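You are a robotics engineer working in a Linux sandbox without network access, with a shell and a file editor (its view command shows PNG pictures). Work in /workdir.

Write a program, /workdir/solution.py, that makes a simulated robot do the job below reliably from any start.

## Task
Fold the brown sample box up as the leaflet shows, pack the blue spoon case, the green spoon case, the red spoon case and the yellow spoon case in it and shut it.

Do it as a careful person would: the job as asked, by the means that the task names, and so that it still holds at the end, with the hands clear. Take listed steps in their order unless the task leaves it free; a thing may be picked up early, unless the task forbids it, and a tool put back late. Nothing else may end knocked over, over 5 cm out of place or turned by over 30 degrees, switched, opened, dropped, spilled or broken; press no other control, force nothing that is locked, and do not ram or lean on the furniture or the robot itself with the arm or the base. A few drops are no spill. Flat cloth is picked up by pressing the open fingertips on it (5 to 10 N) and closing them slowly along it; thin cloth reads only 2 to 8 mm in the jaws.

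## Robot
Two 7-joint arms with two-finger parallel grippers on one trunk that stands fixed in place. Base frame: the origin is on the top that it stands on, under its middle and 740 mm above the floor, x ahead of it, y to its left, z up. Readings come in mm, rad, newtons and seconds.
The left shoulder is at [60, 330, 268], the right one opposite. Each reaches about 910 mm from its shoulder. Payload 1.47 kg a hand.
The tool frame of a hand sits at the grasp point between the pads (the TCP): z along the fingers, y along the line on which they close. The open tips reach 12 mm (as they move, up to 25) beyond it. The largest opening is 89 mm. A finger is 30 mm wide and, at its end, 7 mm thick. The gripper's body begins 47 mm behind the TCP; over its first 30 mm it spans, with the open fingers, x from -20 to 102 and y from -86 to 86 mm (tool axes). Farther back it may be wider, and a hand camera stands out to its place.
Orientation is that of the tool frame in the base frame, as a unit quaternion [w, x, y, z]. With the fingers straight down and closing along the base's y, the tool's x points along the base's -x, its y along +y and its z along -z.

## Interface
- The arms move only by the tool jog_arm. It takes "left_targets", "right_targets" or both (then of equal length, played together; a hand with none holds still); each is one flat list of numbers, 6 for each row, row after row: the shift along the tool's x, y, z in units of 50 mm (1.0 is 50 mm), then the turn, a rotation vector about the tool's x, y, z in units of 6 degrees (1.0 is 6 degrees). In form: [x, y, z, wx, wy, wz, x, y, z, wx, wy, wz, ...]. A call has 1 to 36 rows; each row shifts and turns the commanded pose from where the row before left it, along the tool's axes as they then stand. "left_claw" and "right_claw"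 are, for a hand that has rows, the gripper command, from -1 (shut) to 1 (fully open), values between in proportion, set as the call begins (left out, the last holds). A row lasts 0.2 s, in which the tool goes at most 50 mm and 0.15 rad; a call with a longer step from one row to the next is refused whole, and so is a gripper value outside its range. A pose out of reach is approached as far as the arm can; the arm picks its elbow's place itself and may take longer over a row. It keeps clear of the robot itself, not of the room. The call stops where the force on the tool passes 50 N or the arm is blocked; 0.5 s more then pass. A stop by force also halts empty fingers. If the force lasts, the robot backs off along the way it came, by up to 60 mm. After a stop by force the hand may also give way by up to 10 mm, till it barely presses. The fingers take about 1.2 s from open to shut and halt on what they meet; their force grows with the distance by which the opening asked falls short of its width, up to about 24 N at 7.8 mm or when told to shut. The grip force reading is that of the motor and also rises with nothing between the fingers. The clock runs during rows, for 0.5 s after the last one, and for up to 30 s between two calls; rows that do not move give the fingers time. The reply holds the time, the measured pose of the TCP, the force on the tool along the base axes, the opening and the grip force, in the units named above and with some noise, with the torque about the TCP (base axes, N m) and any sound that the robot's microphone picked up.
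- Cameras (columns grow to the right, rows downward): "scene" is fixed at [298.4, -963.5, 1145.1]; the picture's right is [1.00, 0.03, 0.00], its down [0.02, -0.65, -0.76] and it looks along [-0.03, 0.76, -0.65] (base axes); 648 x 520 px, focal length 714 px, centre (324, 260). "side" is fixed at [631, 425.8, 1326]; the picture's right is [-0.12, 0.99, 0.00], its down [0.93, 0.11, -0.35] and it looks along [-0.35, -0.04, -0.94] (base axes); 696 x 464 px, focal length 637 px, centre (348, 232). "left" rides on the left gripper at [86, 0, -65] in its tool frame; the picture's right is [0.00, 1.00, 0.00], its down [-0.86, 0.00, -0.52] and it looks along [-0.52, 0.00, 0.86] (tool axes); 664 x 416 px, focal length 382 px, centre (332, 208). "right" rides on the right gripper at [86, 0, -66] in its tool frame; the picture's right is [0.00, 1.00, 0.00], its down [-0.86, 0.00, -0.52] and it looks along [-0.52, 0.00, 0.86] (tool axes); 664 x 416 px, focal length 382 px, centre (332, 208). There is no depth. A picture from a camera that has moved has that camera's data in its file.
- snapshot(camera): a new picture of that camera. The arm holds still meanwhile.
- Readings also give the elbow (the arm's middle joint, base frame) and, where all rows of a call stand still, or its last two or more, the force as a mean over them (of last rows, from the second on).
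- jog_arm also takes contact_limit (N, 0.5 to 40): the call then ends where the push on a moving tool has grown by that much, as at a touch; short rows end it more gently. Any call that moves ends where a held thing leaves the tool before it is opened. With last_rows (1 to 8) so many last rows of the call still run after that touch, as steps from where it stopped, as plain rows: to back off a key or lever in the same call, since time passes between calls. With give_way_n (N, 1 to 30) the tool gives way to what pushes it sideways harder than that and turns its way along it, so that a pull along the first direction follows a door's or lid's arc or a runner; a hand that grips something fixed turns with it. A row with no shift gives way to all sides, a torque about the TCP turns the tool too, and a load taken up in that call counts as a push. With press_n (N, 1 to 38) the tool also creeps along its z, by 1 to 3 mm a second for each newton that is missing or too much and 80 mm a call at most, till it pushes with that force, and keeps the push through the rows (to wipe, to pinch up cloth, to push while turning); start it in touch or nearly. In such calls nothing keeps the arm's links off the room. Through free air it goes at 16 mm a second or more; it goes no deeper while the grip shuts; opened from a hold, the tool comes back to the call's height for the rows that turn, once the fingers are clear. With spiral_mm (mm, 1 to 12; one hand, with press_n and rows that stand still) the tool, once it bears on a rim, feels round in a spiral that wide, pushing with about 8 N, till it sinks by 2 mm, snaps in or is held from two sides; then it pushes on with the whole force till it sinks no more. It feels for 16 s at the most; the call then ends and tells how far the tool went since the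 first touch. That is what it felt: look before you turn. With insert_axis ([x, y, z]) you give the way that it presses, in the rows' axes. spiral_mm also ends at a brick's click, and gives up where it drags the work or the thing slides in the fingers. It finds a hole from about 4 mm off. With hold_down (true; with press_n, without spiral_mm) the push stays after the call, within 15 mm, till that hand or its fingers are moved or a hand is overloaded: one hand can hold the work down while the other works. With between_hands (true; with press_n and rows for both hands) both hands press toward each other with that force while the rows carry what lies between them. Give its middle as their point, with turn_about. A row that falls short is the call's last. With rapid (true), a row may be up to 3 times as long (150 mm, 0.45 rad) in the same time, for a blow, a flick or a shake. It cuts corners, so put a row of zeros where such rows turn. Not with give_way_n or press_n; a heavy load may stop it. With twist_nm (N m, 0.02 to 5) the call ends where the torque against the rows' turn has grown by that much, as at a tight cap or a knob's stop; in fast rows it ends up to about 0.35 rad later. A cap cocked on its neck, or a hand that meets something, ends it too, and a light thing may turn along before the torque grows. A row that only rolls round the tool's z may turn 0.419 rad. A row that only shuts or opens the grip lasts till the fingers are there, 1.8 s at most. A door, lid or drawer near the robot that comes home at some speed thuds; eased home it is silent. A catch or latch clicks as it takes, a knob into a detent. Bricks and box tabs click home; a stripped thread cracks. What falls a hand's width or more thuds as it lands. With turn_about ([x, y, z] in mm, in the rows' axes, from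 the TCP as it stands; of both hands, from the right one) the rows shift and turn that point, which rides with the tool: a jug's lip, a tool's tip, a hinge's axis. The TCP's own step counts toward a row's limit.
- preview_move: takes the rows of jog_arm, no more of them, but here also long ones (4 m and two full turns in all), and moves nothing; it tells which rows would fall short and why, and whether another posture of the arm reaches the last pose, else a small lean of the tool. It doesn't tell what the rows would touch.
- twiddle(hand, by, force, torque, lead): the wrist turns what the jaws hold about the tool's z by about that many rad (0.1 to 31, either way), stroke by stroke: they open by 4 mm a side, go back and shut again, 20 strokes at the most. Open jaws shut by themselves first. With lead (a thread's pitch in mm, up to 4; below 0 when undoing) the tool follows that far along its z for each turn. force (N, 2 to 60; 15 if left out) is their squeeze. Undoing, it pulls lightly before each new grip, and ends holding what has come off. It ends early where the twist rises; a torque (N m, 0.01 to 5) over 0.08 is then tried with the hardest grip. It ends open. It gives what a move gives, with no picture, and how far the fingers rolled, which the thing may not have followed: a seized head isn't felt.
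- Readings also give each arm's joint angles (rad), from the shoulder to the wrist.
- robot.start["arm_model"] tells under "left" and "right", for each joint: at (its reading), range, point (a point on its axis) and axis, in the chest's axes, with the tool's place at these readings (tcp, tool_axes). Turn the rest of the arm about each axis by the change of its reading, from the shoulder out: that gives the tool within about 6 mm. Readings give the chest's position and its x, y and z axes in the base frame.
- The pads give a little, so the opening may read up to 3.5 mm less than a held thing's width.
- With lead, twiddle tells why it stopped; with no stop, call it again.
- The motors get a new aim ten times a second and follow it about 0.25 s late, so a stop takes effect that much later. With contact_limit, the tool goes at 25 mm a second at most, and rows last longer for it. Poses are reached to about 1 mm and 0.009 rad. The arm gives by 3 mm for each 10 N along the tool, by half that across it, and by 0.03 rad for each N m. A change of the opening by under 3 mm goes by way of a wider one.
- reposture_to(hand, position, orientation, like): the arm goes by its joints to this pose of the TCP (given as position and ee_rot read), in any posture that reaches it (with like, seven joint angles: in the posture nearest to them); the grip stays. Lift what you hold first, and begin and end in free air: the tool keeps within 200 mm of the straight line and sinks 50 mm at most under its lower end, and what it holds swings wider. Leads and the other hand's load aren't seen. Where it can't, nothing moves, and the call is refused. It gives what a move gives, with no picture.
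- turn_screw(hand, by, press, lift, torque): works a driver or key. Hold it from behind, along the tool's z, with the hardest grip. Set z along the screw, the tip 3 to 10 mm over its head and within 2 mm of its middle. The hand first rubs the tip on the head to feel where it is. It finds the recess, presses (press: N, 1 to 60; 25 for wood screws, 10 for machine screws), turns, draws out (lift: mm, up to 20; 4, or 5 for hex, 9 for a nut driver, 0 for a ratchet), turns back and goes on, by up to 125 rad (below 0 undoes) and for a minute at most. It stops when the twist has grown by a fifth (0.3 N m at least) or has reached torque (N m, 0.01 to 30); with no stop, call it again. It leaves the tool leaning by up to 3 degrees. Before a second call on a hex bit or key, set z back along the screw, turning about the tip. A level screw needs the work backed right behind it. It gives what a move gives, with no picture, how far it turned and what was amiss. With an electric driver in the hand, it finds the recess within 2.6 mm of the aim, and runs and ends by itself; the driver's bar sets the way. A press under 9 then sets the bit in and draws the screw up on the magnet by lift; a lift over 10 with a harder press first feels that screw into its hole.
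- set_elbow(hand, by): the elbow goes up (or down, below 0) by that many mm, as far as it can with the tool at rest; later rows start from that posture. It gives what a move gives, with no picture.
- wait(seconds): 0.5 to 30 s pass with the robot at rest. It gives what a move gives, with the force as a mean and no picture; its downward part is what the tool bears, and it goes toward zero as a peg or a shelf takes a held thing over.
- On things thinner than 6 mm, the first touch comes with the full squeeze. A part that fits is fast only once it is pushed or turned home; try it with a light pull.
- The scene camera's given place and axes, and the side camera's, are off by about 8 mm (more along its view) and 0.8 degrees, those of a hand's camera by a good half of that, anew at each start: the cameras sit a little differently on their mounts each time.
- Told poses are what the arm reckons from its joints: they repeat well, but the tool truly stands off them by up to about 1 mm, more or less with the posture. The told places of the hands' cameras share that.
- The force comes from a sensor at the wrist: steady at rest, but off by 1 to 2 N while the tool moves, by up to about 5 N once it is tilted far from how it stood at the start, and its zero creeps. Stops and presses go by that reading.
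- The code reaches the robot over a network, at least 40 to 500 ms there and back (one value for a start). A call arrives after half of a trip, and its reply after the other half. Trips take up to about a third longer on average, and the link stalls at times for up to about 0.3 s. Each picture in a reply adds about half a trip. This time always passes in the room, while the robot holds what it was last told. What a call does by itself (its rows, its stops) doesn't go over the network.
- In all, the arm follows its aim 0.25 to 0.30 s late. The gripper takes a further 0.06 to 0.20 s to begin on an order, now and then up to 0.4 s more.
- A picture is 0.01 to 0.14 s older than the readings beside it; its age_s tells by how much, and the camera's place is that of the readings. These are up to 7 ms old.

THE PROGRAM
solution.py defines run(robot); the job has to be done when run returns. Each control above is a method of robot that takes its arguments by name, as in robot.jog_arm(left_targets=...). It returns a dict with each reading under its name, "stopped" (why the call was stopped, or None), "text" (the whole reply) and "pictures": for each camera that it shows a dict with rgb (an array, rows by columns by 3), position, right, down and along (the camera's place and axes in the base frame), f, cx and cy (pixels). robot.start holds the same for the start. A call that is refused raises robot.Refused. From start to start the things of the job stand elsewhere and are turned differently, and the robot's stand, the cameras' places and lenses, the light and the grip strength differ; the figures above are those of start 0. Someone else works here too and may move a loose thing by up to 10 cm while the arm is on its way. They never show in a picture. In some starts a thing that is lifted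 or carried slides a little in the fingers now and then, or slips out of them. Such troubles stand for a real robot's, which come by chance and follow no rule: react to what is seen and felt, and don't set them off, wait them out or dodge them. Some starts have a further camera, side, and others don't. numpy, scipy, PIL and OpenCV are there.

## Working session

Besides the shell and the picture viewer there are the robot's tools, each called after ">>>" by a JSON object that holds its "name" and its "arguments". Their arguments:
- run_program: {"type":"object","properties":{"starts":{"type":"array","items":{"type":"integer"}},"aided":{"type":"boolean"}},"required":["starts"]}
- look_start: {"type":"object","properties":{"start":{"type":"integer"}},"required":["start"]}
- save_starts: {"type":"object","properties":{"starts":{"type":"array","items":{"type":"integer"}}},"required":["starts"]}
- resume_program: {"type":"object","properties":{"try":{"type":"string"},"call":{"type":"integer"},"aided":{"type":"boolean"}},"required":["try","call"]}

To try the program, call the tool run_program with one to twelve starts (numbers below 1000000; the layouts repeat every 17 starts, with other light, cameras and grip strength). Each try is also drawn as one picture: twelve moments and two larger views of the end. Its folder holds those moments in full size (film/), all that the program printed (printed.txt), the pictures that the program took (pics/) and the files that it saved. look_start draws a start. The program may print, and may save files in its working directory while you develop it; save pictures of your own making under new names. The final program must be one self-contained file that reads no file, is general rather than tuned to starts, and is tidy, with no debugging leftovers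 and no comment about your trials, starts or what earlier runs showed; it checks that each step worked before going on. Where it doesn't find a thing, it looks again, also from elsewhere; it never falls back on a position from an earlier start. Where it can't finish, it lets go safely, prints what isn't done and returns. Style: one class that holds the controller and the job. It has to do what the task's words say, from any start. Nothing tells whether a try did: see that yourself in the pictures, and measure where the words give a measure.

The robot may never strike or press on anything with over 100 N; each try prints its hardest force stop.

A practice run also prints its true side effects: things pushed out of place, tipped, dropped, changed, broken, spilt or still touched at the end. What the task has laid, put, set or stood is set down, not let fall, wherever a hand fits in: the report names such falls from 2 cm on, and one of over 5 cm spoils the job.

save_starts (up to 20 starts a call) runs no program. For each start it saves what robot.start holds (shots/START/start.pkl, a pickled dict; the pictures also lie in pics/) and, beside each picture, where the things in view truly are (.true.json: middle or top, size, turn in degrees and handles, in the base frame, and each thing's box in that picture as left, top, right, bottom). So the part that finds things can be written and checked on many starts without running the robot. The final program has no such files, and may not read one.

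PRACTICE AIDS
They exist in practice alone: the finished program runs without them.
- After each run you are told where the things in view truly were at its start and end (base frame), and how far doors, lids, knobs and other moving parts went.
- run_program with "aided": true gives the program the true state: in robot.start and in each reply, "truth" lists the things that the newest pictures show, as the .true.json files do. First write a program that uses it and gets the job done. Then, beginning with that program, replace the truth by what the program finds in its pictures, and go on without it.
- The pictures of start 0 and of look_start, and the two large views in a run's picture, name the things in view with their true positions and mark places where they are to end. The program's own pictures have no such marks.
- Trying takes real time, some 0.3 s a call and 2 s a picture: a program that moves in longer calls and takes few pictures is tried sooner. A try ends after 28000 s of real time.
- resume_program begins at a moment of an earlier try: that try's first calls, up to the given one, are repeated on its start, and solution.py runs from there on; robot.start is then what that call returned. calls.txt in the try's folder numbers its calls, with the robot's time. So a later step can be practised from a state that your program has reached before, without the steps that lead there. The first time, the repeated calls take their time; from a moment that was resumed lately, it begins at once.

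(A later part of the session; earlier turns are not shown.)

View /tmp/chk247.png

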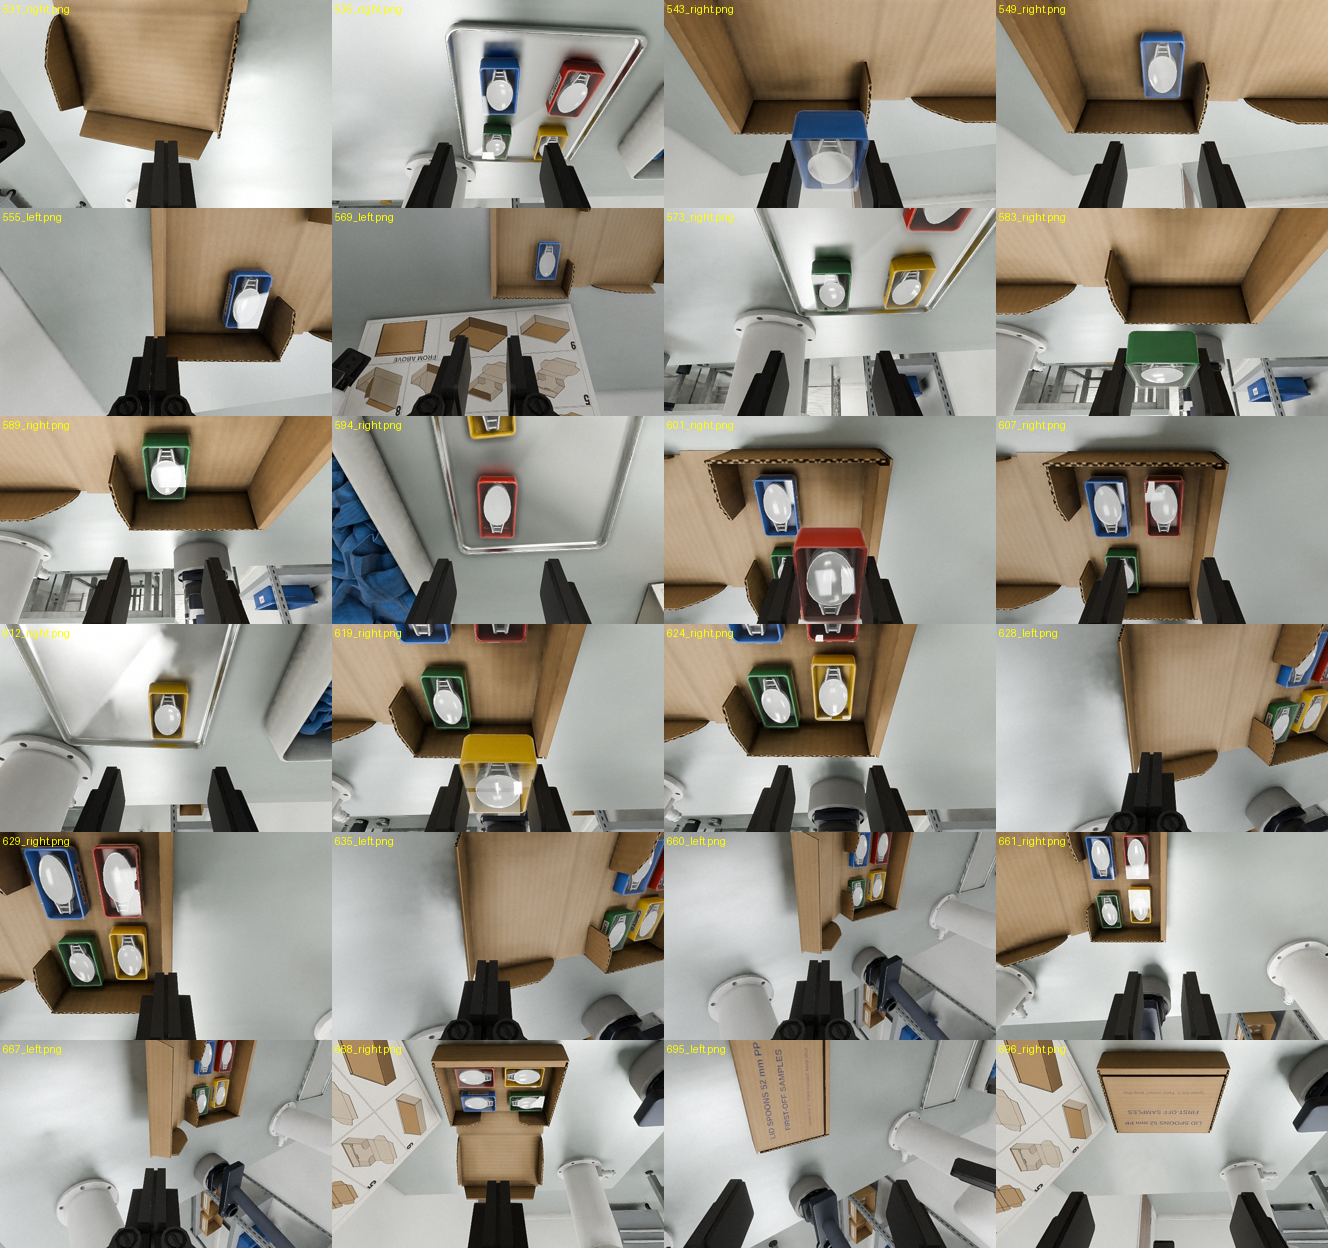

